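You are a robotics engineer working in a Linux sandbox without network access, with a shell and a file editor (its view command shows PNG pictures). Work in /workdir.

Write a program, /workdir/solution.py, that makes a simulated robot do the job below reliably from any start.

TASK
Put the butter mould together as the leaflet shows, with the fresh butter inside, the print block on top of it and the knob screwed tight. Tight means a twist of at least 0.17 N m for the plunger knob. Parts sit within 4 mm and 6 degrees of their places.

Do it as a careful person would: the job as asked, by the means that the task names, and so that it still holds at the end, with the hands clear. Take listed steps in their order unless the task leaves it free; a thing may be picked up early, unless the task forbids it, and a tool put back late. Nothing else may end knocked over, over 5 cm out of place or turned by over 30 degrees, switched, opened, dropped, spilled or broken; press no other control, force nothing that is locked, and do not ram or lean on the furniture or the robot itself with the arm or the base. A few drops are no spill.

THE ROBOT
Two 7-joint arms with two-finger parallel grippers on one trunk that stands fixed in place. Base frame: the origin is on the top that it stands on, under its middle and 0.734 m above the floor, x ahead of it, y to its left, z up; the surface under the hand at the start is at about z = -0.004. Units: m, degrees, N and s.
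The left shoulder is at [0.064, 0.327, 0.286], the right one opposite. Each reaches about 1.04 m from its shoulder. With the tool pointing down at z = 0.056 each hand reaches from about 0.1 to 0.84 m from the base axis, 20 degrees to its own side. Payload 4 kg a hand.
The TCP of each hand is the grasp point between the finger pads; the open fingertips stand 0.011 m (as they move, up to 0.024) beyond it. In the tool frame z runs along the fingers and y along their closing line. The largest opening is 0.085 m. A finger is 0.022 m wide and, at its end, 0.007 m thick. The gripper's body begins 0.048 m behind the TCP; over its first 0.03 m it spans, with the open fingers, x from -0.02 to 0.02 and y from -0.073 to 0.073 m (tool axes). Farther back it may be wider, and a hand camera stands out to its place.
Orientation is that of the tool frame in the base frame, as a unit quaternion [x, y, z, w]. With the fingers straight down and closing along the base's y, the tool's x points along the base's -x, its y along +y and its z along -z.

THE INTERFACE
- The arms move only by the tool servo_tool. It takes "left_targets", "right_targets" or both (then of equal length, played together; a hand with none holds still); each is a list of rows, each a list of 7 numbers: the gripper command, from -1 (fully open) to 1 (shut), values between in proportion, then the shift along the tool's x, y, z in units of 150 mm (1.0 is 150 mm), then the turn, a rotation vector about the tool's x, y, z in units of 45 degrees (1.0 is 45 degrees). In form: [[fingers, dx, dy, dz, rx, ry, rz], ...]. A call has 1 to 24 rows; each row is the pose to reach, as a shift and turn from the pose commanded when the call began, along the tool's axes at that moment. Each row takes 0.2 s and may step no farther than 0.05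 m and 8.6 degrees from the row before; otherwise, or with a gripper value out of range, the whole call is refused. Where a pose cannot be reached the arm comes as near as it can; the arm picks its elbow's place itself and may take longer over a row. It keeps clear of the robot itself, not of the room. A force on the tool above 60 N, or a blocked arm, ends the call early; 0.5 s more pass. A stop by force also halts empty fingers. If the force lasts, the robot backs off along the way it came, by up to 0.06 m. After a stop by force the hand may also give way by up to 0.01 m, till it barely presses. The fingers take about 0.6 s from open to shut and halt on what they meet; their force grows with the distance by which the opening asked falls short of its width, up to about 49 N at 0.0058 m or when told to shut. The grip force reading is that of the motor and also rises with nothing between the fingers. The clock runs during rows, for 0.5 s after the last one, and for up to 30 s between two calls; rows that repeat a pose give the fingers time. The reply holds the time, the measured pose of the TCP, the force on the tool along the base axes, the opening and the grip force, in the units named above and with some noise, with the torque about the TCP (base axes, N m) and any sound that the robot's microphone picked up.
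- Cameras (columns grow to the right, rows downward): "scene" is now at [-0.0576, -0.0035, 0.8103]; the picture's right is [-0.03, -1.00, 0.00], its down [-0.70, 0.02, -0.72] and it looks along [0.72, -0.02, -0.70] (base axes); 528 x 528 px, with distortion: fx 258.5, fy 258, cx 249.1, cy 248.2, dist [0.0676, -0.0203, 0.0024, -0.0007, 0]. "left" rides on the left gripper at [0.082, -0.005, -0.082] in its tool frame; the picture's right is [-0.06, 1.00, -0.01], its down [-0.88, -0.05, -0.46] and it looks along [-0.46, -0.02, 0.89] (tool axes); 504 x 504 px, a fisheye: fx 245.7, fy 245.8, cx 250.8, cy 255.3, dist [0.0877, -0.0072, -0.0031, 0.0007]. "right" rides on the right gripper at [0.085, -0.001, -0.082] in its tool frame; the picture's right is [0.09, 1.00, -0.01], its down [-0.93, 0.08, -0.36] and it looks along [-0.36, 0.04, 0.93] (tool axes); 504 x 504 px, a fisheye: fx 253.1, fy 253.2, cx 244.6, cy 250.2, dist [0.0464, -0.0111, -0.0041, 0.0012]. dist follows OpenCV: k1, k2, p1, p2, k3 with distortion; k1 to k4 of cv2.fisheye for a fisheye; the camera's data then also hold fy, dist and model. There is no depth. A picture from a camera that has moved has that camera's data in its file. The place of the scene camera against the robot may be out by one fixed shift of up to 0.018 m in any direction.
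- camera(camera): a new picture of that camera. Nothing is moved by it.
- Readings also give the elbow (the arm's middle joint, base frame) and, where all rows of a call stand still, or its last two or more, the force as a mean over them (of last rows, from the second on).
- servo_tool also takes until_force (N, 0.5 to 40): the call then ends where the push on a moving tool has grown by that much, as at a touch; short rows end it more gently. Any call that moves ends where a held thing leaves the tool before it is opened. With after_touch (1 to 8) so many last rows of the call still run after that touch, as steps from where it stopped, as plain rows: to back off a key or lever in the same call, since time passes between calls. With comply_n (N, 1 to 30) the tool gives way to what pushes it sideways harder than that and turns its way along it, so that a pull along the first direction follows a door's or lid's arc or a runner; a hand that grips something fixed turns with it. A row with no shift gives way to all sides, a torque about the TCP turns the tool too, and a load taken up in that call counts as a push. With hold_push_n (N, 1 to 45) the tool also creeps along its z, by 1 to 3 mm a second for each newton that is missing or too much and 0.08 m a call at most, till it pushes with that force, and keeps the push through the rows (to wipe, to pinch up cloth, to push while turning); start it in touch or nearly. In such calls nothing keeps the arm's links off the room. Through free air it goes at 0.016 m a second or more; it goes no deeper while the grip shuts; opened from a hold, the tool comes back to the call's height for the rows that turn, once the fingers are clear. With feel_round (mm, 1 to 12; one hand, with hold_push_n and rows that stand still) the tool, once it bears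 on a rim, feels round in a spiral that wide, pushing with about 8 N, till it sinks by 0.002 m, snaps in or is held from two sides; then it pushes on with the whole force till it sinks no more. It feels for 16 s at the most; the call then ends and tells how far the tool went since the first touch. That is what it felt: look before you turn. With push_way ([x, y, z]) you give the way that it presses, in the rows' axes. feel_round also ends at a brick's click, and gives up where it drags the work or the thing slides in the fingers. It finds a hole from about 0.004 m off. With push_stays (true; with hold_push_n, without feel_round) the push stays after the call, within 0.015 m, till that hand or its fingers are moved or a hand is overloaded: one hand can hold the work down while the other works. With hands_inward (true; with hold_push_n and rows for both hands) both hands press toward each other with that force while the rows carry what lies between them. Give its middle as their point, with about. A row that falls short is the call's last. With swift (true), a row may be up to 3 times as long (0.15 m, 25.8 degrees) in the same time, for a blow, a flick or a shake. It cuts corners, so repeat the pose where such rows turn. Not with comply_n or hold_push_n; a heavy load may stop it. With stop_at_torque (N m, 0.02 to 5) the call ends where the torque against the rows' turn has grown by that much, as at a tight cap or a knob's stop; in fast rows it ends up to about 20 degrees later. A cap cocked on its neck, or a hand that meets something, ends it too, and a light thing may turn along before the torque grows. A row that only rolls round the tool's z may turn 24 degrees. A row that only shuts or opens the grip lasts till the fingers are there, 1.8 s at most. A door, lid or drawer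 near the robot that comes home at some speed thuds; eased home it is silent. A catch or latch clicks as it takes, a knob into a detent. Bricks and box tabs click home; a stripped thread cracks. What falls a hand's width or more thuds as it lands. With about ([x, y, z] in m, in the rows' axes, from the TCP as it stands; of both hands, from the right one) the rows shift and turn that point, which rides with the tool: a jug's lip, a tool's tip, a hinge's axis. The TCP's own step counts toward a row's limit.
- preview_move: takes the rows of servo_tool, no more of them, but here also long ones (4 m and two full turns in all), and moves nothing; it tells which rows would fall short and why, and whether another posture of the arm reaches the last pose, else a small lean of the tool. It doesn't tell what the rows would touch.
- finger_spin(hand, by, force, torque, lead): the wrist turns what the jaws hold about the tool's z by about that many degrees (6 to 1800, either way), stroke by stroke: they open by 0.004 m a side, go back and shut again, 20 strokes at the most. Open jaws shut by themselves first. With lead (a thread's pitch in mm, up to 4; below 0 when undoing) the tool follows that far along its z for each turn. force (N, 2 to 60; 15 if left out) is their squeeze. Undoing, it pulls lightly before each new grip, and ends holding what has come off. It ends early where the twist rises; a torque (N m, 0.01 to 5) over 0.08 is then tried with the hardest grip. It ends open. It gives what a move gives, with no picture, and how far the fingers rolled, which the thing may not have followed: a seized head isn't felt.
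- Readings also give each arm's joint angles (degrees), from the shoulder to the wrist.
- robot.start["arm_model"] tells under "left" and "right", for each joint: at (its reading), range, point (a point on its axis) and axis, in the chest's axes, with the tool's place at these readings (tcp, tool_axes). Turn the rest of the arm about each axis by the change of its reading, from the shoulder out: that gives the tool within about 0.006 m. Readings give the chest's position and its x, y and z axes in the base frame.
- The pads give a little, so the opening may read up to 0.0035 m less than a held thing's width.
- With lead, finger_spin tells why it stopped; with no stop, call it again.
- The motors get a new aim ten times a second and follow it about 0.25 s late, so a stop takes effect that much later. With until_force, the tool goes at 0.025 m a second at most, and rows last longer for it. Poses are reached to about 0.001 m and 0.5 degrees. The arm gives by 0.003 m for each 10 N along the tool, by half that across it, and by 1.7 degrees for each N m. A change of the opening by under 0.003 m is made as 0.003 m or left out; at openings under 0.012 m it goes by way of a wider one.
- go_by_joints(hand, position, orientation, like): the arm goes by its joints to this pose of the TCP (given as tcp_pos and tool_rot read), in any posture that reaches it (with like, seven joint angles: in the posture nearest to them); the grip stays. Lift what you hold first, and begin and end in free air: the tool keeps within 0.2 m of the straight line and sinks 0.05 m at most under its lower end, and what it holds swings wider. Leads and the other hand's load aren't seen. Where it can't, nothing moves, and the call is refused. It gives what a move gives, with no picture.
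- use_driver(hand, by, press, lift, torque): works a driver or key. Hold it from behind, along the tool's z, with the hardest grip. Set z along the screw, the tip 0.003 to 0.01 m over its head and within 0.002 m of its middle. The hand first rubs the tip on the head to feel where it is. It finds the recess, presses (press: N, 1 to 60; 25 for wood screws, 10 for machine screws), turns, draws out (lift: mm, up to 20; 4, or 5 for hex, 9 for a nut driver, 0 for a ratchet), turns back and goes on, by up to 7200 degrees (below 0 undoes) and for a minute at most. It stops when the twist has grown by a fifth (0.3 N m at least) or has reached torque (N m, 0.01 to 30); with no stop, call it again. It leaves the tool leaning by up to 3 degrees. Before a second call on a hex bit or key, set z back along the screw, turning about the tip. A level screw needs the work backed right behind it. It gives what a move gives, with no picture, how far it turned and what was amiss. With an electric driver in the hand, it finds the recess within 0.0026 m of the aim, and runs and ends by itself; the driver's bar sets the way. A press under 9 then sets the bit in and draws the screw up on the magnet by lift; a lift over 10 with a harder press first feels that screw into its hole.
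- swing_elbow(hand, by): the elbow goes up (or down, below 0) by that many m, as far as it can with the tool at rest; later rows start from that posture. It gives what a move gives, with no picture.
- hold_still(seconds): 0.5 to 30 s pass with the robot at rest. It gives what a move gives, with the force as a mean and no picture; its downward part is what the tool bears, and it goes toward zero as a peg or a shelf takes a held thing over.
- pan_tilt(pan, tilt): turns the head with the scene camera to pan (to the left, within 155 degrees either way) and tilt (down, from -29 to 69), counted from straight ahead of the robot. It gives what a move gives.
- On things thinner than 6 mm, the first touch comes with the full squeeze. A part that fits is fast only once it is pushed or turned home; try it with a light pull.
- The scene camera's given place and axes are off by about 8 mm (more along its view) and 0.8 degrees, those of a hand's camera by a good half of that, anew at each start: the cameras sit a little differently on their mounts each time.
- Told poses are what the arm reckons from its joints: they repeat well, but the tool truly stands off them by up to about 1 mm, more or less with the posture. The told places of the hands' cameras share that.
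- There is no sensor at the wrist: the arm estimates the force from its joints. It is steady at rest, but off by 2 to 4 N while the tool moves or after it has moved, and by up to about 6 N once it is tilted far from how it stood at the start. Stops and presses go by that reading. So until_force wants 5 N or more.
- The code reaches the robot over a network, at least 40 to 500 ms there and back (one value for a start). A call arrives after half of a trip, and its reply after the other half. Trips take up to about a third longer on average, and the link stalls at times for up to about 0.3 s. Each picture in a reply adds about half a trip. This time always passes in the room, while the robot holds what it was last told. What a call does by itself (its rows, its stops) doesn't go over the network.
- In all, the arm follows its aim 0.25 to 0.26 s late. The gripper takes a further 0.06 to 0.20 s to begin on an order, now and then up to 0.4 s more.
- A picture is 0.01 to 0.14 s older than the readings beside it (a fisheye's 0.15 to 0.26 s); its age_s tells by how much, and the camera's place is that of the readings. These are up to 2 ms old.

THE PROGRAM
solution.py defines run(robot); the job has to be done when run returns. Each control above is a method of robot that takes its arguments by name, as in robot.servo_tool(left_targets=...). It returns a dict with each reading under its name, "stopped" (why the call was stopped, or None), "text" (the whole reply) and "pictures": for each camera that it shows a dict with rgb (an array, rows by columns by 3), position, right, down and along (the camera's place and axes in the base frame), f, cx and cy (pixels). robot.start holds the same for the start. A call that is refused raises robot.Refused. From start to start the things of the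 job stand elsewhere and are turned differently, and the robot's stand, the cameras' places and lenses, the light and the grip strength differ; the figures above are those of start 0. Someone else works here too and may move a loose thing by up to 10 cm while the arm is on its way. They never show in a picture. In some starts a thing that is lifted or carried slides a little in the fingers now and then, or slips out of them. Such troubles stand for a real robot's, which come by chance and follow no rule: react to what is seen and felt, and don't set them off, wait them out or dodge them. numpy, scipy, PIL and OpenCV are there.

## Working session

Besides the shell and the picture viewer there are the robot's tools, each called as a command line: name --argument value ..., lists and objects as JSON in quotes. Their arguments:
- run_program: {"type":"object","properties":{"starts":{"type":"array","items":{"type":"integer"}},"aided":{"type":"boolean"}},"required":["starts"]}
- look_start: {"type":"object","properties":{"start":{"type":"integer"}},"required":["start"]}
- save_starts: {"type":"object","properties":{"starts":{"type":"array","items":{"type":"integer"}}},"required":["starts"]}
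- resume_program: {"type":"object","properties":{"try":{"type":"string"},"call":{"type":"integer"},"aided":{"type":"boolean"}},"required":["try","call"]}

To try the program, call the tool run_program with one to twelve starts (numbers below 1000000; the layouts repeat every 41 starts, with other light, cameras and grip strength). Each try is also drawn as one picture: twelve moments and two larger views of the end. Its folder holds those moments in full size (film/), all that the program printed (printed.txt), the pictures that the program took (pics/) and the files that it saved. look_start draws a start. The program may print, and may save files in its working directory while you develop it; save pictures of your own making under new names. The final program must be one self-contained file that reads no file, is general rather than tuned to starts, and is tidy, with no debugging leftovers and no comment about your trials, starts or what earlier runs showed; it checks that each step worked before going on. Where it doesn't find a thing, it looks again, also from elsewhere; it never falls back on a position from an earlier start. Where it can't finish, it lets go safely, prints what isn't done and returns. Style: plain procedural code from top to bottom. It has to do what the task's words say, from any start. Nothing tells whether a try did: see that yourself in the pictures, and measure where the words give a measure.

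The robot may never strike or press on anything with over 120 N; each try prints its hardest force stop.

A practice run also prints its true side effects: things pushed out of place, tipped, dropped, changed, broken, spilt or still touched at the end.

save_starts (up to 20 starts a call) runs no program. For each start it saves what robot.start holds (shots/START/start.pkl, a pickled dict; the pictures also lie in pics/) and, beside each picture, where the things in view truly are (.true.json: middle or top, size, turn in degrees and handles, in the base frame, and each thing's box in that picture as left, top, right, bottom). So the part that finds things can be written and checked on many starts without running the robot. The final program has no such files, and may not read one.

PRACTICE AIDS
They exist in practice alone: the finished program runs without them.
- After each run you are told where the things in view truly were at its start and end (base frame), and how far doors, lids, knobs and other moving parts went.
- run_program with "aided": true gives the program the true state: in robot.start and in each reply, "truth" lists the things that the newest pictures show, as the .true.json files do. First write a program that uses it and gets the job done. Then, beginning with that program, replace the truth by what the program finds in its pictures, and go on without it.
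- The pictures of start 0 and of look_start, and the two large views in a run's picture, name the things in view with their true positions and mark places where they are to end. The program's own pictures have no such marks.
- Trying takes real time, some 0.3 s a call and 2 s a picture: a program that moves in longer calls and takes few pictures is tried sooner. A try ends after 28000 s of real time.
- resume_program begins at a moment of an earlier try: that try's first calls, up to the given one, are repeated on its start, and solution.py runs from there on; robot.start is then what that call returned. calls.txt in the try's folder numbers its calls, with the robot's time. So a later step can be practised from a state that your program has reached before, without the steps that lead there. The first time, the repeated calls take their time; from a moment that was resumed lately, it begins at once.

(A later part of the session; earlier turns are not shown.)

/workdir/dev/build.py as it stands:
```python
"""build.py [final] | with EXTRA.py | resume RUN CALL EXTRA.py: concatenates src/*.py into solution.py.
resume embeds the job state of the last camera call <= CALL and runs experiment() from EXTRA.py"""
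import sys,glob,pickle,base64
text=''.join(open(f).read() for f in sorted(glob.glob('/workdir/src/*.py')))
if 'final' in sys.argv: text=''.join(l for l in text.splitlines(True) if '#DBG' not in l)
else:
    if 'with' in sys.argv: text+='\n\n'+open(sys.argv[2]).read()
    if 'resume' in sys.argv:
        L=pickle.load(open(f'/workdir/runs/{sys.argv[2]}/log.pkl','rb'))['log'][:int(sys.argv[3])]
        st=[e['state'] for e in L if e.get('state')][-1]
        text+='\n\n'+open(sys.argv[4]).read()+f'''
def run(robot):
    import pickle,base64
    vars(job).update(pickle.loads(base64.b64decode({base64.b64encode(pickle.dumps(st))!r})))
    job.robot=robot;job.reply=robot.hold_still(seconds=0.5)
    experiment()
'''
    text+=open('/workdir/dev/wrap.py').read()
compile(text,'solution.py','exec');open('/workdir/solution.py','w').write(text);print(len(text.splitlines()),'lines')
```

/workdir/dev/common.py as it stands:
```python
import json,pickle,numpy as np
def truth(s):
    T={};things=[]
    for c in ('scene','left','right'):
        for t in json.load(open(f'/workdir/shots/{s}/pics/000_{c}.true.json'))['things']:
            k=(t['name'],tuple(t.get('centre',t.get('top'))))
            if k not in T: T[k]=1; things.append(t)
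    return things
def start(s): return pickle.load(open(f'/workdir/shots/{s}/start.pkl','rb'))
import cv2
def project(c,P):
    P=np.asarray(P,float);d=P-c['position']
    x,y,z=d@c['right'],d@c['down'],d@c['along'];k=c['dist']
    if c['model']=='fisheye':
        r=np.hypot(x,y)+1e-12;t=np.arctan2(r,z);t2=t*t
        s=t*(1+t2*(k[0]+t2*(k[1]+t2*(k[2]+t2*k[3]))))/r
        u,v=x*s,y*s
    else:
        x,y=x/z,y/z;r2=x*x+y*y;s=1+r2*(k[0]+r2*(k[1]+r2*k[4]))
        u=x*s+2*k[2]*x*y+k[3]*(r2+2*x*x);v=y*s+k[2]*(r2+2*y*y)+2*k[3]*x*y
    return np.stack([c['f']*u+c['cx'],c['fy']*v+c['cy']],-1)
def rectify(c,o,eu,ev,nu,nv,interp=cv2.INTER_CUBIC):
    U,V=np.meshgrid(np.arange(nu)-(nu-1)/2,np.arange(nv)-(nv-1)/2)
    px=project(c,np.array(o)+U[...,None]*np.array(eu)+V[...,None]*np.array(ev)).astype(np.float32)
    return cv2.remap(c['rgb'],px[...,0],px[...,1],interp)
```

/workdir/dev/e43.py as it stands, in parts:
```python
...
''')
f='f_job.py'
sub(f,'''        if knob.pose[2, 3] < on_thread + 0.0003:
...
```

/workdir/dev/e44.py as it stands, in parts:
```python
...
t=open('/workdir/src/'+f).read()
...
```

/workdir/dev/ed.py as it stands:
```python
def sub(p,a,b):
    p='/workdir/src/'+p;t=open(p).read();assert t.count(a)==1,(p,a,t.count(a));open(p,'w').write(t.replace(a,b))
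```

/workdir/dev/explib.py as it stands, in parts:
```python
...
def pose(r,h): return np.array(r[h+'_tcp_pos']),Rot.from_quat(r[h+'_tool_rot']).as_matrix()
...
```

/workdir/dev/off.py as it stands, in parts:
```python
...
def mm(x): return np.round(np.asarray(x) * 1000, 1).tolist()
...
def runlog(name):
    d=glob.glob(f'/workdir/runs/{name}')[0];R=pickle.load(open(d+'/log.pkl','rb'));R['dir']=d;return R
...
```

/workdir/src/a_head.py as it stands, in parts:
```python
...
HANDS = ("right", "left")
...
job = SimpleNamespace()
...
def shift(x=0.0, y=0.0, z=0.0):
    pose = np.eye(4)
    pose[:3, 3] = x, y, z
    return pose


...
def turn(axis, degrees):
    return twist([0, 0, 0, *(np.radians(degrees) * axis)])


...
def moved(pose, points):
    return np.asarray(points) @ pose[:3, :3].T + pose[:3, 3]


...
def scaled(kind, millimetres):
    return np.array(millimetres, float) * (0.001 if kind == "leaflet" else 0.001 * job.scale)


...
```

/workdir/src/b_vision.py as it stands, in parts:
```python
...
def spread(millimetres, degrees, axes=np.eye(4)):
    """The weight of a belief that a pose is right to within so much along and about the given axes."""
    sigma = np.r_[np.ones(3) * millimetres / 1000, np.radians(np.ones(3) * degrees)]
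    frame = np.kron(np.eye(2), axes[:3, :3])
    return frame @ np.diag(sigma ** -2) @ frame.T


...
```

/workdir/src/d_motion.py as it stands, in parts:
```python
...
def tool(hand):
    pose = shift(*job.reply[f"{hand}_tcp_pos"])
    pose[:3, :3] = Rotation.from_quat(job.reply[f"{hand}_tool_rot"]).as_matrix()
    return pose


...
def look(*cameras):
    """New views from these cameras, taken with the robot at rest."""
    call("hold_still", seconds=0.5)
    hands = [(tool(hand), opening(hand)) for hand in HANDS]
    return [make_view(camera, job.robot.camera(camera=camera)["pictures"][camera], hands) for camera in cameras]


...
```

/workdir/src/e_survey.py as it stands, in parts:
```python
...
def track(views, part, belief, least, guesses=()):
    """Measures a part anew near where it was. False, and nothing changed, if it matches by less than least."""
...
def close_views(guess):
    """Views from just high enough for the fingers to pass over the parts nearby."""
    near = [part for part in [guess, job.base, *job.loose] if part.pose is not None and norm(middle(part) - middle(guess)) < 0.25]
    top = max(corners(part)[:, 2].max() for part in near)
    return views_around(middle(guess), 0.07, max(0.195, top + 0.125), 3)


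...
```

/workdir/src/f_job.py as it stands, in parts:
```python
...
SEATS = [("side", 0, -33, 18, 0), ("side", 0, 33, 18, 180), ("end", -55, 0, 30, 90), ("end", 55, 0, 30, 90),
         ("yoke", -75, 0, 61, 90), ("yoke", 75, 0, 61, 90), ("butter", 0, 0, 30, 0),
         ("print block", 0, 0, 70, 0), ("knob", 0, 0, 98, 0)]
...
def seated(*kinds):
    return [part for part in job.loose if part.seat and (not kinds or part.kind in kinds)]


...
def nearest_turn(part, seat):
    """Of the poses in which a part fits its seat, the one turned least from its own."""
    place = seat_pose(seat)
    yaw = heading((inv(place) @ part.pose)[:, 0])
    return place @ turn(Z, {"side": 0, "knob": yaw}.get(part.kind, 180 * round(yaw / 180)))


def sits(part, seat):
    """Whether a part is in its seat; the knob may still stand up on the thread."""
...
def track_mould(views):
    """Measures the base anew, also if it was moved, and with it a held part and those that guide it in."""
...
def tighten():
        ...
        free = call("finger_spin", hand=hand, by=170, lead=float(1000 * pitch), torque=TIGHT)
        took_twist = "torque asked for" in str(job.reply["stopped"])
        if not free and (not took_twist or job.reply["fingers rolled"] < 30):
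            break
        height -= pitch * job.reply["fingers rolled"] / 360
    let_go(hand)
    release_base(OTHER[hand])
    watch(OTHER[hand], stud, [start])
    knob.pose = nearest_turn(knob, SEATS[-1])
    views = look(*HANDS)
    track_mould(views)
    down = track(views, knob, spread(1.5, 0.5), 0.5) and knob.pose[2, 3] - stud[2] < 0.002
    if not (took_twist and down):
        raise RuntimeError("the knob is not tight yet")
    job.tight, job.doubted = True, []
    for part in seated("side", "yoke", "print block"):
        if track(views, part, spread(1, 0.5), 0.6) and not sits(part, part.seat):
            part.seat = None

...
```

```bash
cd /workdir && for d in runs/038_*; do echo $d; grep "sits" $d/log.txt | tail -5 | cut -c1-120; done
```

```text
runs/038_start45
    sits ('side', 0, 33, 18, 180) [-0.2, 0.2, -0.4] d[0.0, -0.3, -0.4] r[-0.1, -0.0, -0.1]
    sits ('side', 0, -33, 18, 0) [-0.6, -0.3, -0.3] d[-0.7, 0.2, -0.3] r[-0.1, 0.0, -0.2]
    sits ('yoke', 75, 0, 61, 90) [0.5, -0.4, 0.2] d[-0.5, -0.2, 0.2] r[-0.3, -0.2, 0.6]
    sits ('yoke', -75, 0, 61, 90) [-0.2, -0.7, -0.4] d[-0.4, 0.5, -0.4] r[-0.4, 0.0, 0.6]
    sits ('print block', 0, 0, 70, 0) [-0.1, -0.3, 0.4] d[0.3, 0.3, 0.4] r[0.6, -0.3, -0.1]
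runs/038_start47
    sits ('side', 0, -33, 18, 0) [-0.9, -0.4, -0.0] d[-0.9, 0.2, -0.0] r[-0.2, -0.1, -0.3]
    sits ('side', 0, 33, 18, 180) [-0.1, 0.1, -0.3] d[-0.0, -0.1, -0.3] r[0.1, 0.0, -0.2]
    sits ('yoke', 75, 0, 61, 90) [0.2, 0.1, 0.1] d[0.1, -0.2, 0.1] r[0.0, -0.2, 0.9]
    sits ('yoke', -75, 0, 61, 90) [-0.5, -0.1, -0.6] d[0.2, 0.4, -0.6] r[-0.2, 0.2, 0.8]
    sits ('print block', 0, 0, 70, 0) [-0.5, -0.5, 0.2] d[0.8, 0.3, 0.2] r[0.9, -0.5, -0.3]
runs/038_start50
    sits ('side', 0, -33, 18, 0) [-0.6, 0.1, -0.0] d[-0.4, 0.4, -0.0] r[-0.1, 0.0, 0.1]
    sits ('side', 0, 33, 18, 180) [-1.1, 1.6, -0.1] d[-0.2, -1.8, -0.1] r[0.3, -0.1, -0.0]
    sits ('yoke', 75, 0, 61, 90) [-0.5, -0.3, 0.4] d[0.1, 0.7, 0.4] r[0.5, -0.2, 0.7]
    sits ('yoke', -75, 0, 61, 90) [-0.6, -1.2, 0.1] d[-0.5, 1.3, 0.1] r[0.3, -0.3, 0.4]
    sits ('print block', 0, 0, 70, 0) [-0.8, 0.5, 0.3] d[0.4, -0.8, 0.3] r[0.7, -0.7, 1.6]
runs/038_start51
    sits ('side', 0, 33, 18, 180) [0.4, 0.4, -0.1] d[-0.5, -0.0, -0.1] r[-0.0, -0.1, -0.3]
    sits ('side', 0, -33, 18, 0) [-0.5, -0.7, 0.0] d[-0.8, -0.3, 0.0] r[-0.2, -0.1, -0.2]
    sits ('yoke', 75, 0, 61, 90) [0.3, -0.4, -0.1] d[-0.5, 0.0, -0.1] r[-0.1, -0.1, 1.2]
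    sits ('yoke', -75, 0, 61, 90) [-0.3, -0.6, -0.3] d[-0.4, 0.5, -0.3] r[-0.3, 0.3, 1.4]
    sits ('print block', 0, 0, 70, 0) [0.6, -0.3, 0.7] d[0.2, -0.8, 0.7] r[-1.0, 0.4, -0.7]
runs/038_start54
    sits ('side', 0, 33, 18, 180) [0.3, 0.1, -0.3] d[-0.3, 0.2, -0.3] r[0.1, -0.0, -0.3]
    sits ('side', 0, -33, 18, 0) [-0.2, -0.4, -0.1] d[-0.5, -0.3, -0.1] r[-0.2, 0.0, -0.2]
    sits ('yoke', 75, 0, 61, 90) [-0.5, -0.2, -0.0] d[0.2, 0.5, -0.0] r[0.1, 0.1, 0.6]
    sits ('yoke', -75, 0, 61, 90) [-0.7, -0.3, -0.5] d[-0.2, -0.7, -0.5] r[0.2, -0.2, 0.6]
    sits ('print block', 0, 0, 70, 0) [0.7, 0.2, 0.4] d[-0.6, 0.6, 0.4] r[1.1, -0.4, -0.3]
runs/038_start55
    sits ('side', 0, -33, 18, 0) [1.3, -0.8, -0.1] d[-0.7, -1.6, -0.1] r[-0.3, -0.1, -0.2]
    sits ('side', 0, 33, 18, 180) [0.5, 0.3, 0.3] d[-0.3, 0.5, 0.3] r[-0.1, -0.0, -0.3]
    sits ('yoke', -75, 0, 61, 90) [-0.6, 0.0, 0.2] d[0.4, 0.1, 0.2] r[0.4, 0.4, 1.2]
    sits ('yoke', 75, 0, 61, 90) [0.3, 0.1, -0.1] d[-0.4, -0.3, -0.1] r[-0.7, 0.7, 1.0]
    sits ('print block', 0, 0, 70, 0) [0.7, 0.4, -0.1] d[0.4, -0.7, -0.1] r[-0.5, 0.4, 1.0]
runs/038_start58
    sits ('side', 0, 33, 18, 180) [0.5, 0.9, -0.1] d[-0.9, -0.1, -0.1] r[0.4, -0.1, -0.3]
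    sits ('side', 0, -33, 18, 0) [-0.6, 0.2, -0.3] d[-0.2, 0.4, -0.3] r[-0.3, -0.1, -0.3]
    sits ('yoke', -75, 0, 61, 90) [-1.0, -0.4, -0.9] d[-0.4, -0.9, -0.9] r[0.4, 0.0, 1.0]
    sits ('yoke', 75, 0, 61, 90) [-0.2, -0.3, -0.1] d[-0.0, 0.4, -0.1] r[-0.0, -0.2, 0.9]
    sits ('print block', 0, 0, 70, 0) [-0.3, 0.2, -0.1] d[-0.1, 0.3, -0.1] r[-0.5, 0.2, -0.9]
runs/038_start59
    sits ('side', 0, -33, 18, 0) [-0.3, -0.9, 0.3] d[-0.9, -0.1, 0.3] r[0.6, 0.1, -0.1]
    sits ('side', 0, 33, 18, 180) [-0.1, 0.9, -0.2] d[-0.5, -0.6, -0.2] r[-0.0, -0.3, -0.2]
    sits ('yoke', 75, 0, 61, 90) [0.0, -0.3, 0.3] d[-0.2, 0.3, 0.3] r[0.2, -0.3, 1.5]
    sits ('yoke', -75, 0, 61, 90) [-0.4, -0.5, 0.1] d[-0.1, 0.6, 0.1] r[-0.2, 0.2, 1.6]
    sits ('print block', 0, 0, 70, 0) [-0.1, -0.0, 0.1] d[-0.2, 0.0, 0.1] r[-0.0, 0.4, 1.5]
runs/038_start60
    sits ('side', 0, -33, 18, 0) [0.8, -1.1, -0.4] d[-1.1, -0.8, -0.4] r[-0.1, 0.0, -0.1]
    sits ('side', 0, 33, 18, 180) [0.8, -0.5, -0.2] d[0.5, 0.6, -0.2] r[-0.2, 0.1, -0.3]
    sits ('yoke', -75, 0, 61, 90) [-0.0, -0.2, -0.3] d[0.1, 0.1, -0.3] r[-0.1, -0.3, -0.1]
    sits ('yoke', 75, 0, 61, 90) [0.3, -0.4, -0.3] d[0.4, -0.6, -0.3] r[-0.6, -0.4, 0.3]
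    sits ('print block', 0, 0, 70, 0) [0.8, -3.5, -2.0] d[-3.6, -0.7, -2.0] r[-0.4, -0.0, 0.1]
runs/038_start61
    sits ('side', 0, 33, 18, 180) [0.2, 0.6, -0.2] d[-0.5, -0.5, -0.2] r[-0.2, -0.1, -0.2]
    sits ('side', 0, -33, 18, 0) [-0.8, -0.2, -0.1] d[-0.8, 0.4, -0.1] r[0.1, 0.2, -0.2]
    sits ('yoke', -75, 0, 61, 90) [-0.7, -0.6, -0.2] d[0.1, -0.9, -0.2] r[0.1, 0.0, 1.0]
    sits ('yoke', 75, 0, 61, 90) [0.0, -0.1, -0.2] d[-0.1, -0.0, -0.2] r[-0.3, -0.0, 1.2]
    sits ('print block', 0, 0, 70, 0) [0.2, 0.1, 0.1] d[-0.1, 0.1, 0.1] r[0.5, -0.5, -0.3]
runs/038_start62
    sits ('side', 0, 33, 18, 180) [0.7, 0.2, 0.0] d[-0.1, 0.9, 0.0] r[0.5, -0.1, -0.1]
    sits ('side', 0, -33, 18, 0) [0.9, -1.1, -0.2] d[-1.1, -0.9, -0.2] r[0.1, 0.1, -0.0]
    sits ('yoke', 75, 0, 61, 90) [-0.5, 0.1, 0.4] d[0.3, -0.1, 0.4] r[-0.3, 0.7, 1.3]
    sits ('yoke', -75, 0, 61, 90) [-0.2, -0.2, 0.2] d[0.2, 0.2, 0.2] r[0.1, 0.1, 1.3]
    sits ('print block', 0, 0, 70, 0) [1.1, 0.1, 0.6] d[0.1, 1.0, 0.6] r[-0.7, -0.5, -0.0]
runs/038_start67
    sits ('side', 0, -33, 18, 0) [1.0, -0.9, 0.4] d[-1.1, -0.7, 0.4] r[0.4, 0.3, -0.1]
    sits ('side', 0, 33, 18, 180) [0.9, 0.4, 0.3] d[-0.3, 1.0, 0.3] r[0.2, -0.2, -0.2]
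    sits ('yoke', 75, 0, 61, 90) [-0.3, -0.1, 0.4] d[0.2, 0.0, 0.4] r[-0.2, 0.4, 1.1]
    sits ('yoke', -75, 0, 61, 90) [-0.4, -0.5, 0.6] d[0.3, 0.4, 0.6] r[-0.3, 0.5, 1.4]
    sits ('print block', 0, 0, 70, 0) [1.6, 0.8, 0.4] d[-0.6, 1.6, 0.4] r[-0.1, -0.5, -0.6]
```

View /workdir/runs/038_start60/film.png

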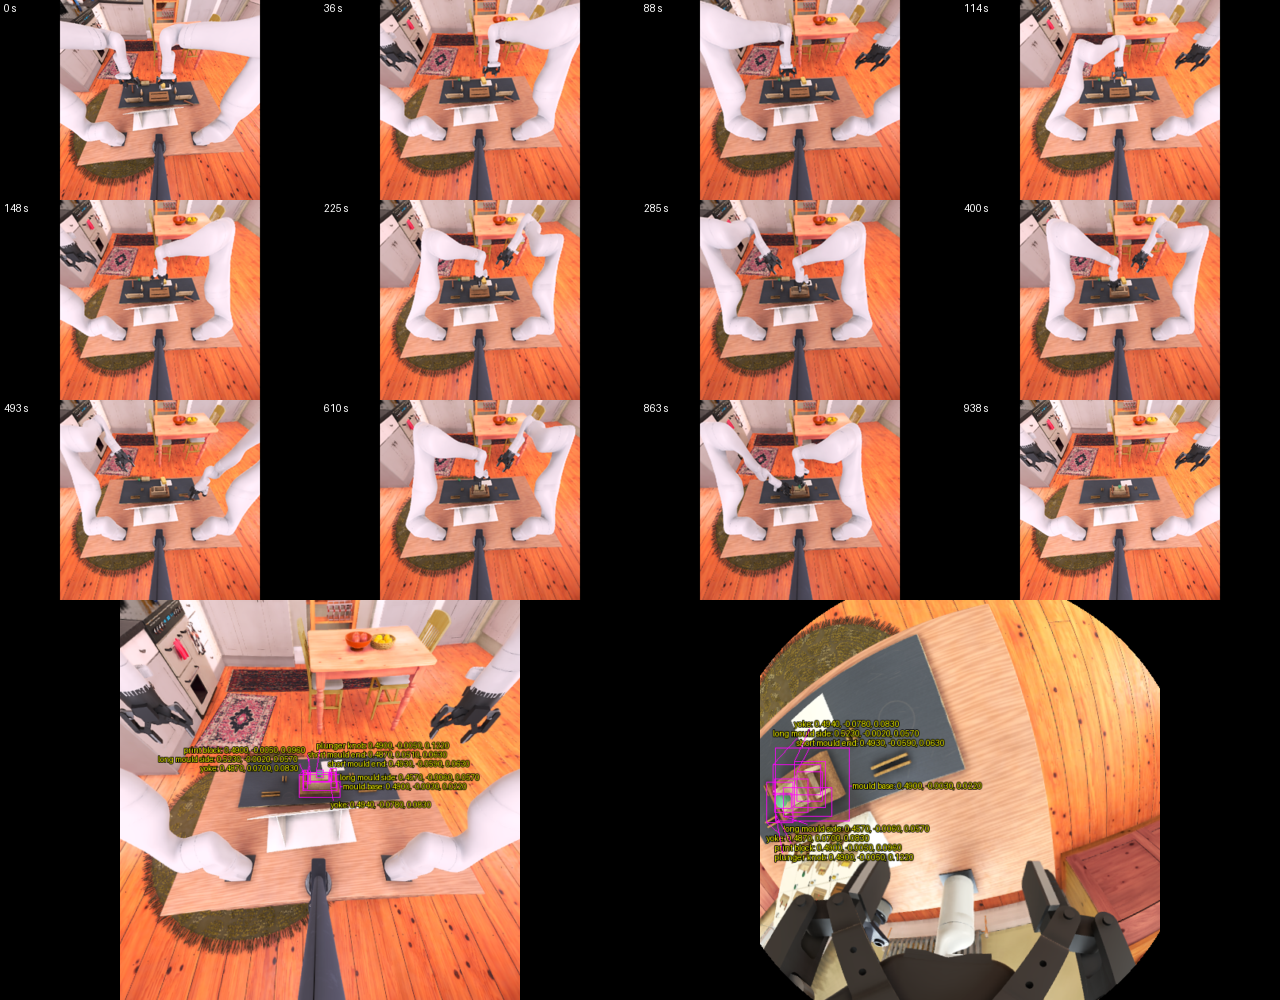

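```bash
cd /workdir/dev && cat > t41.py <<'EOF'
from off import *
R=runlog(sys.argv[1])
last=None
for i,e in enumerate(R['log']):
    T=e.get('reply',{}).get('truth')
    if T and e['name']=='camera' and i>int(sys.argv[2]):
        b=[t for t in T if t['name']=='mould base']
        if not b: continue
        b=b[0];M=shift(*b['centre'])@turn(Z,b['yaw'])
        print(i+1,b['centre'],b['yaw'],[(t['name'].split()[-1],mm(moved(inv(M),t['centre'])),t['yaw']) for t in T if t['name'] in('print block','short mould end','plunger knob','block of fresh butter')])
EOF
python3 t41.py 038_start60 290 | cut -c1-250; grep -n "guides\|pick print\|lowered\|sits" ../runs/038_start60/log.txt | tail -32 | cut -c1-220
```

```text
293 [0.489, -0.002, 0.022] 93.0 [('end', [-55.1, -1.1, 41.0], 93.0), ('end', [54.1, 0.2, 41.0], 93.0), ('butter', [0.1, 1.0, 34.0], -87.0), ('block', [160.4, -225.7, 5.0], -86.0), ('knob', [239.6, -205.8, 3.0], -31.0)]
294 [0.489, -0.002, 0.022] 93.0 [('end', [-55.1, -1.1, 41.0], 93.0), ('end', [54.1, 0.2, 41.0], 93.0), ('butter', [0.1, 1.0, 34.0], -87.0), ('block', [160.4, -225.7, 5.0], -86.0), ('knob', [239.6, -205.8, 3.0], -31.0)]
299 [0.489, -0.002, 0.022] 93.0 [('end', [-55.1, -1.1, 41.0], 93.0), ('end', [54.1, 0.2, 41.0], 93.0), ('butter', [0.1, 1.0, 34.0], -87.0), ('block', [160.4, -225.7, 5.0], -86.0), ('knob', [239.6, -205.8, 3.0], -31.0)]
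302 [0.489, -0.002, 0.022] 93.0 [('end', [-55.1, -1.1, 41.0], 93.0), ('end', [54.1, 0.2, 41.0], 93.0), ('butter', [0.1, 1.0, 34.0], -87.0), ('block', [160.4, -225.7, 5.0], -86.0), ('knob', [239.6, -205.8, 3.0], -31.0)]
311 [0.489, -0.002, 0.022] 93.0 [('end', [-55.1, -1.1, 41.0], 93.0), ('end', [54.1, 0.2, 41.0], 93.0), ('butter', [0.1, 1.0, 34.0], -87.0), ('block', [-0.0, 0.0, 151.0], -87.0), ('knob', [239.6, -205.8, 3.0], -31.0)]
312 [0.489, -0.002, 0.022] 93.0 [('end', [-55.1, -1.1, 41.0], 93.0), ('end', [54.1, 0.2, 41.0], 93.0), ('butter', [0.1, 1.0, 34.0], -87.0), ('block', [-0.0, 0.0, 151.0], -87.0), ('knob', [239.6, -205.8, 3.0], -31.0)]
316 [0.489, -0.002, 0.022] 93.0 [('end', [-55.1, -1.1, 41.0], 93.0), ('end', [54.1, 0.2, 41.0], 93.0), ('butter', [0.1, 1.0, 34.0], -87.0), ('block', [-0.0, 0.0, 96.0], -87.0), ('knob', [239.6, -205.8, 3.0], -31.0)]
317 [0.489, -0.002, 0.022] 93.0 [('end', [-55.1, -1.1, 41.0], 93.0), ('end', [54.1, 0.2, 41.0], 93.0), ('butter', [0.1, 1.0, 34.0], -87.0), ('block', [-0.0, 0.0, 96.0], -87.0), ('knob', [239.6, -205.8, 3.0], -31.0)]
324 [0.489, -0.002, 0.022] 93.0 [('end', [-55.1, -1.1, 41.0], 93.0), ('end', [54.1, 0.2, 41.0], 93.0), ('butter', [0.1, 1.0, 34.0], -87.0), ('block', [-0.0, 0.0, 74.0], -87.0), ('knob', [239.6, -205.8, 3.0], -31.0)]
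325 [0.489, -0.002, 0.022] 93.0 [('end', [-55.1, -1.1, 41.0], 93.0), ('end', [54.1, 0.2, 41.0], 93.0), ('butter', [0.1, 1.0, 34.0], -87.0), ('block', [-0.0, 0.0, 74.0], -87.0), ('knob', [239.6, -205.8, 3.0], -31.0)]
329 [0.489, -0.002, 0.022] 93.0 [('end', [-55.1, -1.1, 41.0], 93.0), ('end', [54.1, 0.2, 41.0], 93.0), ('butter', [0.1, 1.0, 34.0], -87.0), ('block', [-0.0, 0.0, 74.0], -87.0), ('knob', [239.6, -205.8, 3.0], -31.0)]
332 [0.489, -0.002, 0.022] 93.0 [('end', [-55.1, -1.1, 41.0], 93.0), ('end', [54.1, 0.2, 41.0], 93.0), ('butter', [0.1, 1.0, 34.0], -87.0), ('block', [-0.0, 0.0, 74.0], -87.0), ('knob', [239.6, -205.8, 3.0], -31.0)]
341 [0.489, -0.002, 0.022] 93.0 [('end', [-55.1, -1.1, 41.0], 93.0), ('end', [54.1, 0.2, 41.0], 93.0), ('butter', [0.1, 1.0, 34.0], -87.0), ('block', [-0.0, 0.0, 74.0], -87.0), ('knob', [-0.0, 0.0, 144.0], -50.0)]
342 [0.489, -0.002, 0.022] 93.0 [('end', [-55.1, -1.1, 41.0], 93.0), ('end', [54.1, 0.2, 41.0], 93.0), ('butter', [0.1, 1.0, 34.0], -87.0), ('block', [-0.0, 0.0, 74.0], -87.0), ('knob', [-0.0, 0.0, 144.0], -50.0)]
346 [0.489, -0.002, 0.022] 93.0 [('end', [-55.1, -1.1, 41.0], 93.0), ('end', [54.1, 0.2, 41.0], 93.0), ('butter', [0.1, 1.0, 34.0], -87.0), ('block', [-0.0, 0.0, 74.0], -87.0), ('knob', [-0.0, 0.0, 120.0], -50.0)]
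347 [0.489, -0.002, 0.022] 93.0 [('end', [-55.1, -1.1, 41.0], 93.0), ('end', [54.1, 0.2, 41.0], 93.0), ('butter', [0.1, 1.0, 34.0], -87.0), ('block', [-0.0, 0.0, 74.0], -87.0), ('knob', [-0.0, 0.0, 120.0], -50.0)]
352 [0.489, -0.002, 0.022] 93.0 [('end', [-55.1, -1.1, 41.0], 93.0), ('end', [54.1, 1.2, 41.0], 93.0), ('butter', [0.1, 1.0, 34.0], -87.0), ('block', [-0.1, -1.0, 74.0], -87.0), ('knob', [-1.1, -0.9, 107.0], -50.0)]
353 [0.489, -0.002, 0.022] 93.0 [('end', [-55.1, -1.1, 41.0], 93.0), ('end', [54.1, 1.2, 41.0], 93.0), ('butter', [0.1, 1.0, 34.0], -87.0), ('block', [-0.1, -1.0, 74.0], -87.0), ('knob', [-1.1, -0.9, 107.0], -50.0)]
358 [0.489, -0.002, 0.022] 93.0 [('end', [-55.1, -1.1, 41.0], 93.0), ('end', [54.1, 0.2, 41.0], 93.0), ('butter', [0.1, 1.0, 34.0], -87.0), ('block', [-1.0, 0.1, 74.0], -87.0), ('knob', [-1.0, 0.1, 108.0], -49.0)]
359 [0.489, -0.002, 0.022] 93.0 [('end', [-55.1, -1.1, 41.0], 93.0), ('end', [54.1, 0.2, 41.0], 93.0), ('butter', [0.1, 1.0, 34.0], -87.0), ('block', [-1.0, 0.1, 74.0], -87.0), ('knob', [-1.0, 0.1, 108.0], -49.0)]
368 [0.489, -0.003, 0.021] 93.0 [('end', [-54.1, -1.2, 42.0], 93.0), ('end', [55.1, 0.1, 42.0], 93.0), ('butter', [1.1, 0.9, 35.0], -87.0), ('block', [0.0, 0.0, 75.0], -87.0), ('knob', [0.0, 0.0, 108.0], -49.0)]
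369 [0.489, -0.003, 0.021] 93.0 [('end', [-54.1, -1.2, 42.0], 93.0), ('end', [55.1, 0.1, 42.0], 93.0), ('butter', [0.1, 1.0, 35.0], -87.0), ('block', [0.0, 0.0, 75.0], -87.0), ('knob', [0.0, 0.0, 108.0], -49.0)]
377 [0.489, -0.003, 0.021] 93.0 [('end', [-55.1, -0.1, 42.0], 93.0), ('end', [55.1, 0.1, 42.0], 93.0), ('butter', [0.1, 1.0, 35.0], -87.0), ('block', [-1.0, 0.1, 75.0], -89.0), ('knob', [-1.0, 0.1, 107.0], 161.0)]
378 [0.489, -0.003, 0.021] 93.0 [('end', [-55.1, -0.1, 42.0], 93.0), ('end', [55.1, 0.1, 42.0], 93.0), ('butter', [0.1, 1.0, 35.0], -87.0), ('block', [-1.0, 0.1, 75.0], -89.0), ('knob', [-1.0, 0.1, 107.0], 161.0)]
386 [0.49, -0.003, 0.021] 93.0 [('end', [-56.1, -0.1, 42.0], 93.0), ('end', [55.1, 1.1, 42.0], 93.0), ('butter', [0.1, 1.0, 35.0], -87.0), ('block', [0.1, 1.0, 75.0], -89.0), ('knob', [0.1, 1.0, 105.0], 12.0)]
387 [0.49, -0.003, 0.021] 93.0 [('end', [-56.1, -0.1, 42.0], 93.0), ('end', [55.1, 1.1, 42.0], 93.0), ('butter', [0.1, 1.0, 35.0], -87.0), ('block', [0.1, 1.0, 75.0], -89.0), ('knob', [0.1, 1.0, 105.0], 12.0)]
395 [0.49, -0.003, 0.021] 93.0 [('end', [-56.1, -0.1, 42.0], 93.0), ('end', [54.1, 0.2, 42.0], 93.0), ('butter', [0.1, 1.0, 35.0], -87.0), ('block', [-0.9, 1.1, 75.0], -89.0), ('knob', [-0.9, 1.1, 103.0], -137.0)]
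396 [0.49, -0.003, 0.021] 93.0 [('end', [-56.1, -0.1, 42.0], 93.0), ('end', [54.1, 0.2, 42.0], 93.0), ('butter', [0.1, 1.0, 35.0], -87.0), ('block', [-0.9, 1.1, 75.0], -89.0), ('knob', [-0.9, 1.1, 103.0], -137.0)]
404 [0.49, -0.003, 0.021] 93.0 [('end', [-56.0, 0.9, 42.0], 93.0), ('end', [54.1, 1.2, 42.0], 93.0), ('butter', [0.1, 1.0, 35.0], -87.0), ('block', [-0.9, 1.1, 75.0], -88.0), ('knob', [-0.9, 1.1, 101.0], 75.0)]
405 [0.49, -0.003, 0.021] 93.0 [('end', [-56.0, 0.9, 42.0], 93.0), ('end', [54.1, 1.2, 42.0], 93.0), ('butter', [0.1, 1.0, 35.0], -87.0), ('block', [-0.9, 1.1, 75.0], -88.0), ('knob', [-0.9, 1.1, 101.0], 75.0)]
418 [0.49, -0.003, 0.022] 93.0 [('end', [-56.1, -0.1, 41.0], 93.0), ('end', [54.1, 0.2, 41.0], 93.0), ('butter', [0.1, 1.0, 34.0], -87.0), ('block', [-2.0, 0.1, 74.0], -86.0), ('knob', [-2.0, 0.1, 100.0], 30.0)]
419 [0.49, -0.003, 0.022] 93.0 [('end', [-56.1, -0.1, 41.0], 93.0), ('end', [54.1, 0.2, 41.0], 93.0), ('butter', [0.1, 1.0, 34.0], -87.0), ('block', [-2.0, 0.1, 74.0], -86.0), ('knob', [-2.0, 0.1, 100.0], 30.0)]
305:    guides ['d[-0.9, 0.1, 0.1] r[-0.0, -0.1, -0.1]', 'd[0.8, -0.4, -0.1] r[-0.2, 0.1, -0.0]'] last d[0.2, 0.5, 1.0] r[0.0, -0.1, 0.2]
312:    guides ['d[-1.0, -0.0, 0.1] r[-0.0, -0.1, -0.1]', 'd[0.8, -0.4, -0.1] r[-0.2, 0.1, -0.1]'] last d[-0.0, -0.1, 0.7] r[0.0, -0.0, 0.1]
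315:    lowered yoke stop 5 short 5.5 d[0.3, -0.1, 5.5] r[-0.2, -0.2, 0.2]
322:    guides ['d[-0.7, -0.0, 0.1] r[-0.0, -0.1, -0.1]', 'd[0.4, -0.3, -0.1] r[-0.2, 0.1, -0.1]'] last d[-0.2, 0.1, -0.0] r[-0.0, 0.0, 0.0]
324:    sits ('yoke', 75, 0, 61, 90) [-0.4, -0.7, -0.7] d[-0.4, -0.8, -0.7] r[-0.5, -0.4, 0.1]
347:    guides ['d[-0.6, -0.0, 0.1] r[-0.0, -0.1, -0.2]', 'd[0.3, -0.1, -0.1] r[-0.2, 0.1, 0.0]'] last d[0.1, -0.0, 0.4] r[-0.0, -0.1, -0.1]
353:    guides ['d[-0.5, -0.0, 0.2] r[-0.0, -0.1, -0.2]', 'd[0.1, 0.1, -0.1] r[-0.2, 0.1, 0.1]'] last d[0.2, -0.1, -0.2] r[0.0, 0.1, 0.1]
356:    lowered butter stop 29.5 short 28.4 d[-0.5, 0.4, 28.4] r[0.1, 0.2, 0.1]
363:    guides ['d[-0.6, -0.1, 0.2] r[-0.0, -0.1, -0.1]', 'd[0.1, -0.1, -0.1] r[-0.2, 0.1, -0.1]'] last d[0.0, -0.3, -0.0] r[0.0, -0.0, -0.2]
365:    sits ('butter', 0, 0, 30, 0) [-0.9, 0.3, 0.3] d[-0.4, -0.7, 0.3] r[0.5, 0.1, 0.5]
368:    pick print block left cost 0.70 [705.1, 169.7, 21.0] d[-0.0, 0.0, 35.9] r[0.0, 180.0, 0.0] 0.07662
387:    guides ['d[-0.4, -0.1, 0.2] r[-0.0, -0.1, -0.2]', 'd[0.3, -0.5, -0.1] r[-0.2, 0.1, 0.1]'] last d[0.3, -0.0, -0.2] r[0.0, 0.0, -0.1]
394:    guides ['d[-0.3, 0.1, 0.2] r[-0.0, -0.1, -0.1]', 'd[0.1, -0.5, -0.1] r[-0.1, 0.1, 0.1]'] last d[0.5, -0.1, -0.5] r[0.0, -0.5, -0.1]
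397:    lowered print block stop -0.5 short -0.1 d[-0.1, 0.1, -0.1] r[0.1, -0.2, -0.1]
404:    guides ['d[-0.4, 0.0, 0.1] r[-0.0, -0.1, -0.1]', 'd[0.1, -0.5, -0.1] r[-0.1, 0.1, 0.1]'] last d[-0.0, -0.0, 0.0] r[0.0, 0.0, -0.0]
406:    sits ('print block', 0, 0, 70, 0) [0.0, -0.1, 0.1] d[-0.0, 0.1, 0.1] r[0.3, -0.4, 0.1]
427:    guides ['d[-0.5, 0.0, 0.1] r[-0.0, -0.1, -0.1]', 'd[0.1, -0.7, -0.1] r[-0.1, 0.1, 0.1]', 'd[0.0, 0.0, 0.1] r[0.4, -0.4, -0.0]'] last d[-0.2, 0.0, 0.3] r[-0.0, -0.1, -0.0]
434:    guides ['d[-0.7, -0.0, 0.1] r[-0.0, -0.1, -0.0]', 'd[0.2, -0.7, -0.1] r[-0.1, 0.1, 0.2]', 'd[-0.0, 0.0, 0.1] r[0.4, -0.4, -0.0]'] last d[-0.2, 0.0, 0.0] r[0.1, 0.1, -0.0]
437:    lowered knob stop 6.9 short 7.1 d[0.3, 0.2, 7.1] r[0.3, 0.0, -0.0]
449:    guides ['d[-0.3, -0.1, 0.1] r[-0.0, -0.0, 0.0]', 'd[0.1, -0.6, -0.1] r[-0.1, 0.0, 0.1]', 'd[-0.5, 0.2, 0.1] r[0.4, -0.4, 0.0]'] last d[-0.4, 0.2, 0.0] r[0.0, 0.0, 0.0]
451:    sits ('knob', 0, 0, 98, 0) [-0.3, 0.0, 7.2] d[0.5, -0.1, 7.2] r[0.0, -0.3, 0.0]
462:    guides ['d[-0.3, -0.1, 0.1] r[-0.0, -0.0, -0.0]', 'd[0.0, -0.4, -0.1] r[-0.1, 0.0, -0.1]', 'd[-0.1, 0.3, 0.1] r[0.4, -0.4, -0.1]'] last d[0.3, 0.1, -0.0] r[0.0, 0.0, -0.1]
472:    guides ['d[-0.3, 0.1, 0.1] r[-0.0, -0.0, -0.0]', 'd[0.0, -1.2, -0.1] r[-0.1, 0.1, -0.2]', 'd[-0.9, 0.9, 0.1] r[0.4, -0.4, -0.7]'] last d[-0.6, 0.2, 0.0] r[-0.0, -0.0, -0.5]
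482:    guides ['d[-0.2, 0.0, 0.1] r[-0.0, -0.0, -0.1]', 'd[-0.3, -1.4, -0.1] r[-0.1, 0.1, -0.2]', 'd[-0.5, 1.0, 0.1] r[0.4, -0.4, -1.3]'] last d[0.2, -0.0, -0.0] r[-0.0, 0.0, -0.5]
492:    guides ['d[-0.4, 0.0, 0.1] r[-0.0, -0.0, -0.1]', 'd[-0.2, -1.3, -0.1] r[-0.1, 0.1, -0.2]', 'd[-1.1, 1.0, 0.1] r[0.4, -0.4, -1.6]'] last d[-0.4, 0.0, 0.0] r[-0.0, -0.0, -0.2]
502:    guides ['d[-0.5, 0.2, 0.1] r[-0.0, -0.0, -0.1]', 'd[0.0, -1.6, -0.1] r[-0.1, 0.1, -0.3]', 'd[-2.1, 1.5, 0.1] r[0.4, -0.4, -1.6]'] last d[-0.8, 0.4, 0.0] r[-0.0, -0.0, -0.1]
517:    guides ['d[-0.9, -0.2, 0.1] r[-0.1, -0.0, -0.1]', 'd[0.4, 0.1, -0.1] r[-0.1, 0.1, -0.3]', 'd[-1.7, 0.5, 0.1] r[0.4, -0.4, -1.3]'] last d[0.5, -0.2, -0.0] r[0.0, 0.0, 0.3]
520:    sits ('side', 0, -33, 18, 0) [0.8, -1.1, -0.4] d[-1.1, -0.8, -0.4] r[-0.1, 0.0, -0.1]
522:    sits ('side', 0, 33, 18, 180) [0.8, -0.5, -0.2] d[0.5, 0.6, -0.2] r[-0.2, 0.1, -0.3]
524:    sits ('yoke', -75, 0, 61, 90) [-0.0, -0.2, -0.3] d[0.1, 0.1, -0.3] r[-0.1, -0.3, -0.1]
526:    sits ('yoke', 75, 0, 61, 90) [0.3, -0.4, -0.3] d[0.4, -0.6, -0.3] r[-0.6, -0.4, 0.3]
528:    sits ('print block', 0, 0, 70, 0) [0.8, -3.5, -2.0] d[-3.6, -0.7, -2.0] r[-0.4, -0.0, 0.1]
```

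```bash
cd /workdir/dev && cat > e51.py <<'EOF'
from ed import sub
sub('f_job.py','''    knob.pose = nearest_turn(knob, SEATS[-1])
    views = look(*HANDS)
''','''    knob.pose = nearest_turn(knob, SEATS[-1])
    views = look(*HANDS) + close_views(knob)
''')
EOF
python3 e51.py; cat xloop.py; cat x12.py; cat > x13.py <<'EOF'
def experiment():
    job.aimed = {h: tool(h) for h in HANDS}
    knob, stud = seated("knob")[0], moved(job.base.pose, scaled("knob", SEATS[-1][1:4]))
    views = look(*HANDS) + close_views(knob)
    track_mould(views)
    print(track(views, knob, spread(1.5, 0.5), 0.5), mm(knob.pose[2, 3] - stud[2]))
    for part in seated("side", "yoke", "print block"):
        print(part.kind, track(views, part, spread(1, 0.5), 0.6), sits(part, part.seat))
EOF
cd .. && python3 dev/build.py resume 038_start60 419 dev/x13.py
```

```text
def main_loop():
    while not job.tight and job.setbacks < MOST_SETBACKS:
        try:
            stand_clear()
            settle_doubts()
            if STOP(): break
            if open_seats():
                fill(open_seats()[0])
            else:
                tighten()
        except (RuntimeError, job.robot.Refused) as trouble:
            dbg("TROUBLE", trouble)
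            print(f"Setback: {trouble}.")
            job.setbacks += 1
    withdraw()
    print(open_seats(), job.tight)
def main_loop():
    while not job.tight and job.setbacks < MOST_SETBACKS:
        try:
            stand_clear()
            settle_doubts()
            if STOP(): break
            if open_seats():
                fill(open_seats()[0])
            else:
                tighten()
        except (RuntimeError, job.robot.Refused) as trouble:
            dbg("TROUBLE", trouble)
            print(f"Setback: {trouble}.")
            job.setbacks += 1
    withdraw()
    print(open_seats(), job.tight)
STOP = lambda: False
def experiment():
    job.surveyed = True
    job.aimed = {hand: tool(hand) for hand in HANDS}
    main_loop()
1862 lines
```

resume_program --try "038_start60" --call 419 --aided true

```text
start 60: the program ran to its end; ended at 961 s after 15 calls; force stops 0; side effects: none; picture: runs/039_start60/film.png
truly, at the start (base frame, m): mould base middle [0.489, -0.002, 0.022], turned 93.0 degrees; long mould side middle [0.465, -0.272, 0.039], turned 93.0 degrees; short mould end middle [0.565, -0.197, 0.033], turned 93.0 degrees; yoke middle [0.407, -0.319, 0.016], turned 155.0 degrees; long mould side middle [0.434, 0.262, 0.039], turned 93.0 degrees; short mould end middle [0.542, 0.199, 0.033], turned 92.0 degrees; yoke middle [0.608, 0.314, 0.022], turned -78.0 degrees; block of fresh butter middle [0.675, -0.053, 0.027], turned -165.0 degrees; print block middle [0.706, 0.17, 0.027], turned -86.0 degrees; plunger knob middle [0.682, 0.248, 0.025], turned -31.0 degrees; butter mould leaflet middle [0.246, 0.038, 0.127], turned 97.0 degrees; black work board middle [0.548, 0.001, 0.007], turned 93.0 degrees
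truly, at the end (base frame, m): mould base middle [0.49, -0.003, 0.022], turned 93.0 degrees; long mould side middle [0.457, -0.006, 0.057], turned -87.0 degrees; short mould end middle [0.493, -0.059, 0.063], turned 93.0 degrees; yoke middle [0.487, 0.07, 0.083], turned -87.0 degrees; long mould side middle [0.523, -0.002, 0.057], turned 93.0 degrees; short mould end middle [0.487, 0.051, 0.063], turned 93.0 degrees; yoke middle [0.494, -0.078, 0.083], turned -87.0 degrees; print block middle [0.49, -0.005, 0.096], turned -86.0 degrees; plunger knob middle [0.49, -0.005, 0.122], turned 30.0 degrees; black work board middle [0.549, 0.0, 0.007], turned 93.0 degrees; butter mould leaflet middle [0.246, 0.038, 0.127], turned 97.0 degrees
True -0.7
side True True
side True True
yoke True True
yoke True True
print block True True
cpu 1 calls 15
```

```bash
cd /workdir && cat runs/039_start60/log.txt | cut -c1-200; ls runs | tail -30; tail -15 runs/036_start77/log.txt | cut -c1-200; tail -15 runs/036_start43/log.txt | cut -c1-200; ls dev/x*.py
```

```text
3 camera ['right']
4 camera ['left']
5 t935.9 go_by l  p[419.8, 479.9, 380.5] F[-0.4, 1.3, -0.1] w84.7 g0.1 q[-20, 10, 3, 81, 0, 88, 0]
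6 t936.9 servo r  p[490.0, -4.5, 190.0] F[-1.2, -1.0, -1.7] w85.1 g0.0
7 t942.9 go_by r  p[497.1, -0.5, 186.7] F[-1.8, 2.3, -2.0] w85.1 g0.0 q[18, 43, -37, 74, 25, 71, 162]
9 camera ['right']
10 t950.7 go_by r  p[490.2, -16.3, 186.2] F[-1.3, 1.6, -1.6] w85.1 g0.1 q[34, 36, -3, 79, 2, 65, 60]
12 camera ['right']
13 t959.5 go_by r  p[479.5, -2.3, 185.9] F[-1.4, 0.2, -1.5] w85.1 g0.1 q[38, 36, 1, 79, -1, 65, -60]
15 camera ['right']
    track base *0.91 d[0.5, 0.2, -0.0] r[0.0, -0.0, 0.0] | 0.91 
    guides ['d[-0.7, -0.0, 0.1] r[-0.0, -0.0, -0.2]', 'd[0.3, -0.0, -0.1] r[-0.1, 0.1, -0.2]', 'd[-1.1, 0.1, 0.1] r[0.4, -0.4, -0.1]'] last d[1.0, -0.8, -0.0] r[0.0, 0.0, 1.5]
    track knob *0.66 d[-1.2, -1.2, -0.8] r[0.0, -0.1, -0.0] | 0.66 
    track side *0.75 d[0.0, -0.6, -0.5] r[-0.0, 0.0, 0.0] | 0.66 
    sits ('side', 0, -33, 18, 0) [0.6, -0.7, -0.3] d[-0.7, -0.7, -0.3] r[-0.1, -0.0, -0.1]
    track side *0.81 d[0.0, 1.3, -0.2] r[0.7, -0.1, 0.1] | 0.80 
    sits ('side', 0, 33, 18, 180) [1.0, -0.3, -0.3] d[0.4, 1.3, -0.3] r[0.6, -0.1, -0.2]
    track yoke *0.74 d[-0.7, -0.2, -0.4] r[-0.1, -0.5, 0.8] | 0.74 
    sits ('yoke', -75, 0, 61, 90) [0.1, -0.3, -0.7] d[-0.0, 0.2, -0.7] r[-0.3, -0.3, -0.2]
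    track yoke *0.87 d[1.5, 1.2, 0.5] r[0.3, 0.2, 0.1] | 0.87 
    sits ('yoke', 75, 0, 61, 90) [0.7, 0.1, -0.1] d[0.8, 0.0, -0.1] r[-0.2, -0.2, 0.1]
    track print block *0.81 d[-0.0, -0.9, -0.0] r[-0.5, 0.7, 0.6] | 0.67 
    sits ('print block', 0, 0, 70, 0) [0.9, -1.1, 0.1] d[-1.2, -0.9, 0.1] r[-0.2, 0.3, 0.5]
032_start52
032_start53
032_start56
032_start57
032_start64
033_start56
034_start56
035_start57
036_start41
036_start42
036_start43
036_start46
036_start52
036_start53
036_start71
036_start77
037_start77
038_start45
038_start47
038_start50
038_start51
038_start54
038_start55
038_start58
038_start59
038_start60
038_start61
038_start62
038_start67
039_start60
74 t204.9 servo r  p[406.2, 115.0, 101.6] F[0.8, -1.3, -0.2] w84.8 g0.1
75 t206.7 servo r  p[406.6, 114.6, 190.0] F[0.5, -2.0, -0.3] w84.8 g0.0
76 t210.7 go_by r  p[419.8, -440.1, 380.0] F[0.4, -1.4, 1.0] w84.8 g0.1 q[-15, 8, 2, 84, 0, 88, 1]
77 t214.0 go_by l  p[406.3, 114.5, 142.0] F[-0.8, -0.4, 1.9] w85.3 g0.1 q[32, 25, 0, 108, 0, 47, -38]
78 t215.6 servo l  p[406.7, 114.6, 142.3] F[-0.7, -0.5, 1.8] w0.0 g49.7
79 t217.2 servo l  p[406.2, 114.9, 71.6] F[-1.2, -1.1, 1.8] w0.0 g49.4
80 t221.3 servo l {'until_force': 7} p[406.3, 114.8, 61.5] F[-0.2, -1.3, -0.2] w0.0 g50.8 ["stopped in row 17 (left hand): the force on the tool changed by as much as was asked; the commanded pose now
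    felt -0.7 [-0.2, -1.3, -0.2]
81 t222.7 servo l  p[406.2, 114.7, 61.8] F[-0.1, -1.0, 0.8] w10.0 g0.1
82 t224.3 servo l  p[406.5, 114.6, 101.8] F[0.4, -1.0, 0.1] w10.0 g0.1
83 t225.8 servo l  p[406.4, 114.7, 101.3] F[0.2, -1.1, -0.1] w84.8 g0.2
    LEVEL 7.9 [-0.1, -0.7]
    TROUBLE stop
84 t227.6 servo l  p[405.9, 114.7, 190.3] F[0.5, -1.4, 0.3] w85.3 g0.0
85 t231.1 go_by l  p[420.1, 480.2, 380.1] F[-1.1, -1.6, -1.2] w84.8 g0.2 q[-21, 10, 3, 82, -1, 88, 0]
74 t189.9 servo r  p[490.9, 6.4, 97.8] F[-1.4, 2.9, -0.2] w85.2 g0.0
75 t191.4 servo r  p[490.9, 6.3, 190.0] F[-0.8, 1.8, 0.5] w85.2 g0.1
76 t194.6 go_by r  p[419.6, -440.0, 380.3] F[-0.1, 1.4, 1.2] w85.2 g0.1 q[-13, 8, 5, 84, -1, 88, 1]
77 t198.1 go_by l  p[490.8, 6.3, 137.8] F[-0.2, 0.2, -2.5] w85.2 g0.2 q[37, 40, 0, 81, 0, 59, -30]
78 t199.7 servo l  p[490.7, 6.4, 137.8] F[-0.2, 0.2, -2.5] w0.0 g58.7
79 t201.0 servo l  p[491.2, 6.1, 68.0] F[1.0, 0.1, -0.8] w0.0 g58.7
80 t204.2 servo l {'until_force': 7} p[491.2, 6.6, 59.3] F[-0.4, -0.9, 0.6] w0.0 g58.8 ["stopped in row 13 (left hand): the force on the tool changed by as much as was asked; the commanded pose now li
    felt 1.6 [-0.4, -0.9, 0.6]
81 t205.4 servo l  p[491.3, 6.2, 59.8] F[-1.1, 0.0, 0.7] w9.9 g0.1
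82 t206.7 servo l  p[491.1, 6.7, 99.4] F[0.1, 0.5, -1.1] w9.9 g0.0
83 t208.1 servo l  p[491.2, 6.6, 99.4] F[0.0, 0.7, -0.6] w85.2 g0.0
    LEVEL 4 [-0.2, 1.6]
    TROUBLE stop
84 t209.7 servo l  p[491.0, 6.9, 190.0] F[-0.3, -0.8, -0.4] w85.2 g0.0
85 t213.0 go_by l  p[419.5, 480.6, 380.5] F[0.0, -0.6, -1.3] w85.2 g0.0 q[-22, 10, 1, 81, 0, 88, 0]
dev/x1.py
dev/x10.py
dev/x11.py
dev/x12.py
dev/x13.py
dev/x2.py
dev/x3.py
dev/x4.py
dev/x5.py
dev/xloop.py
```

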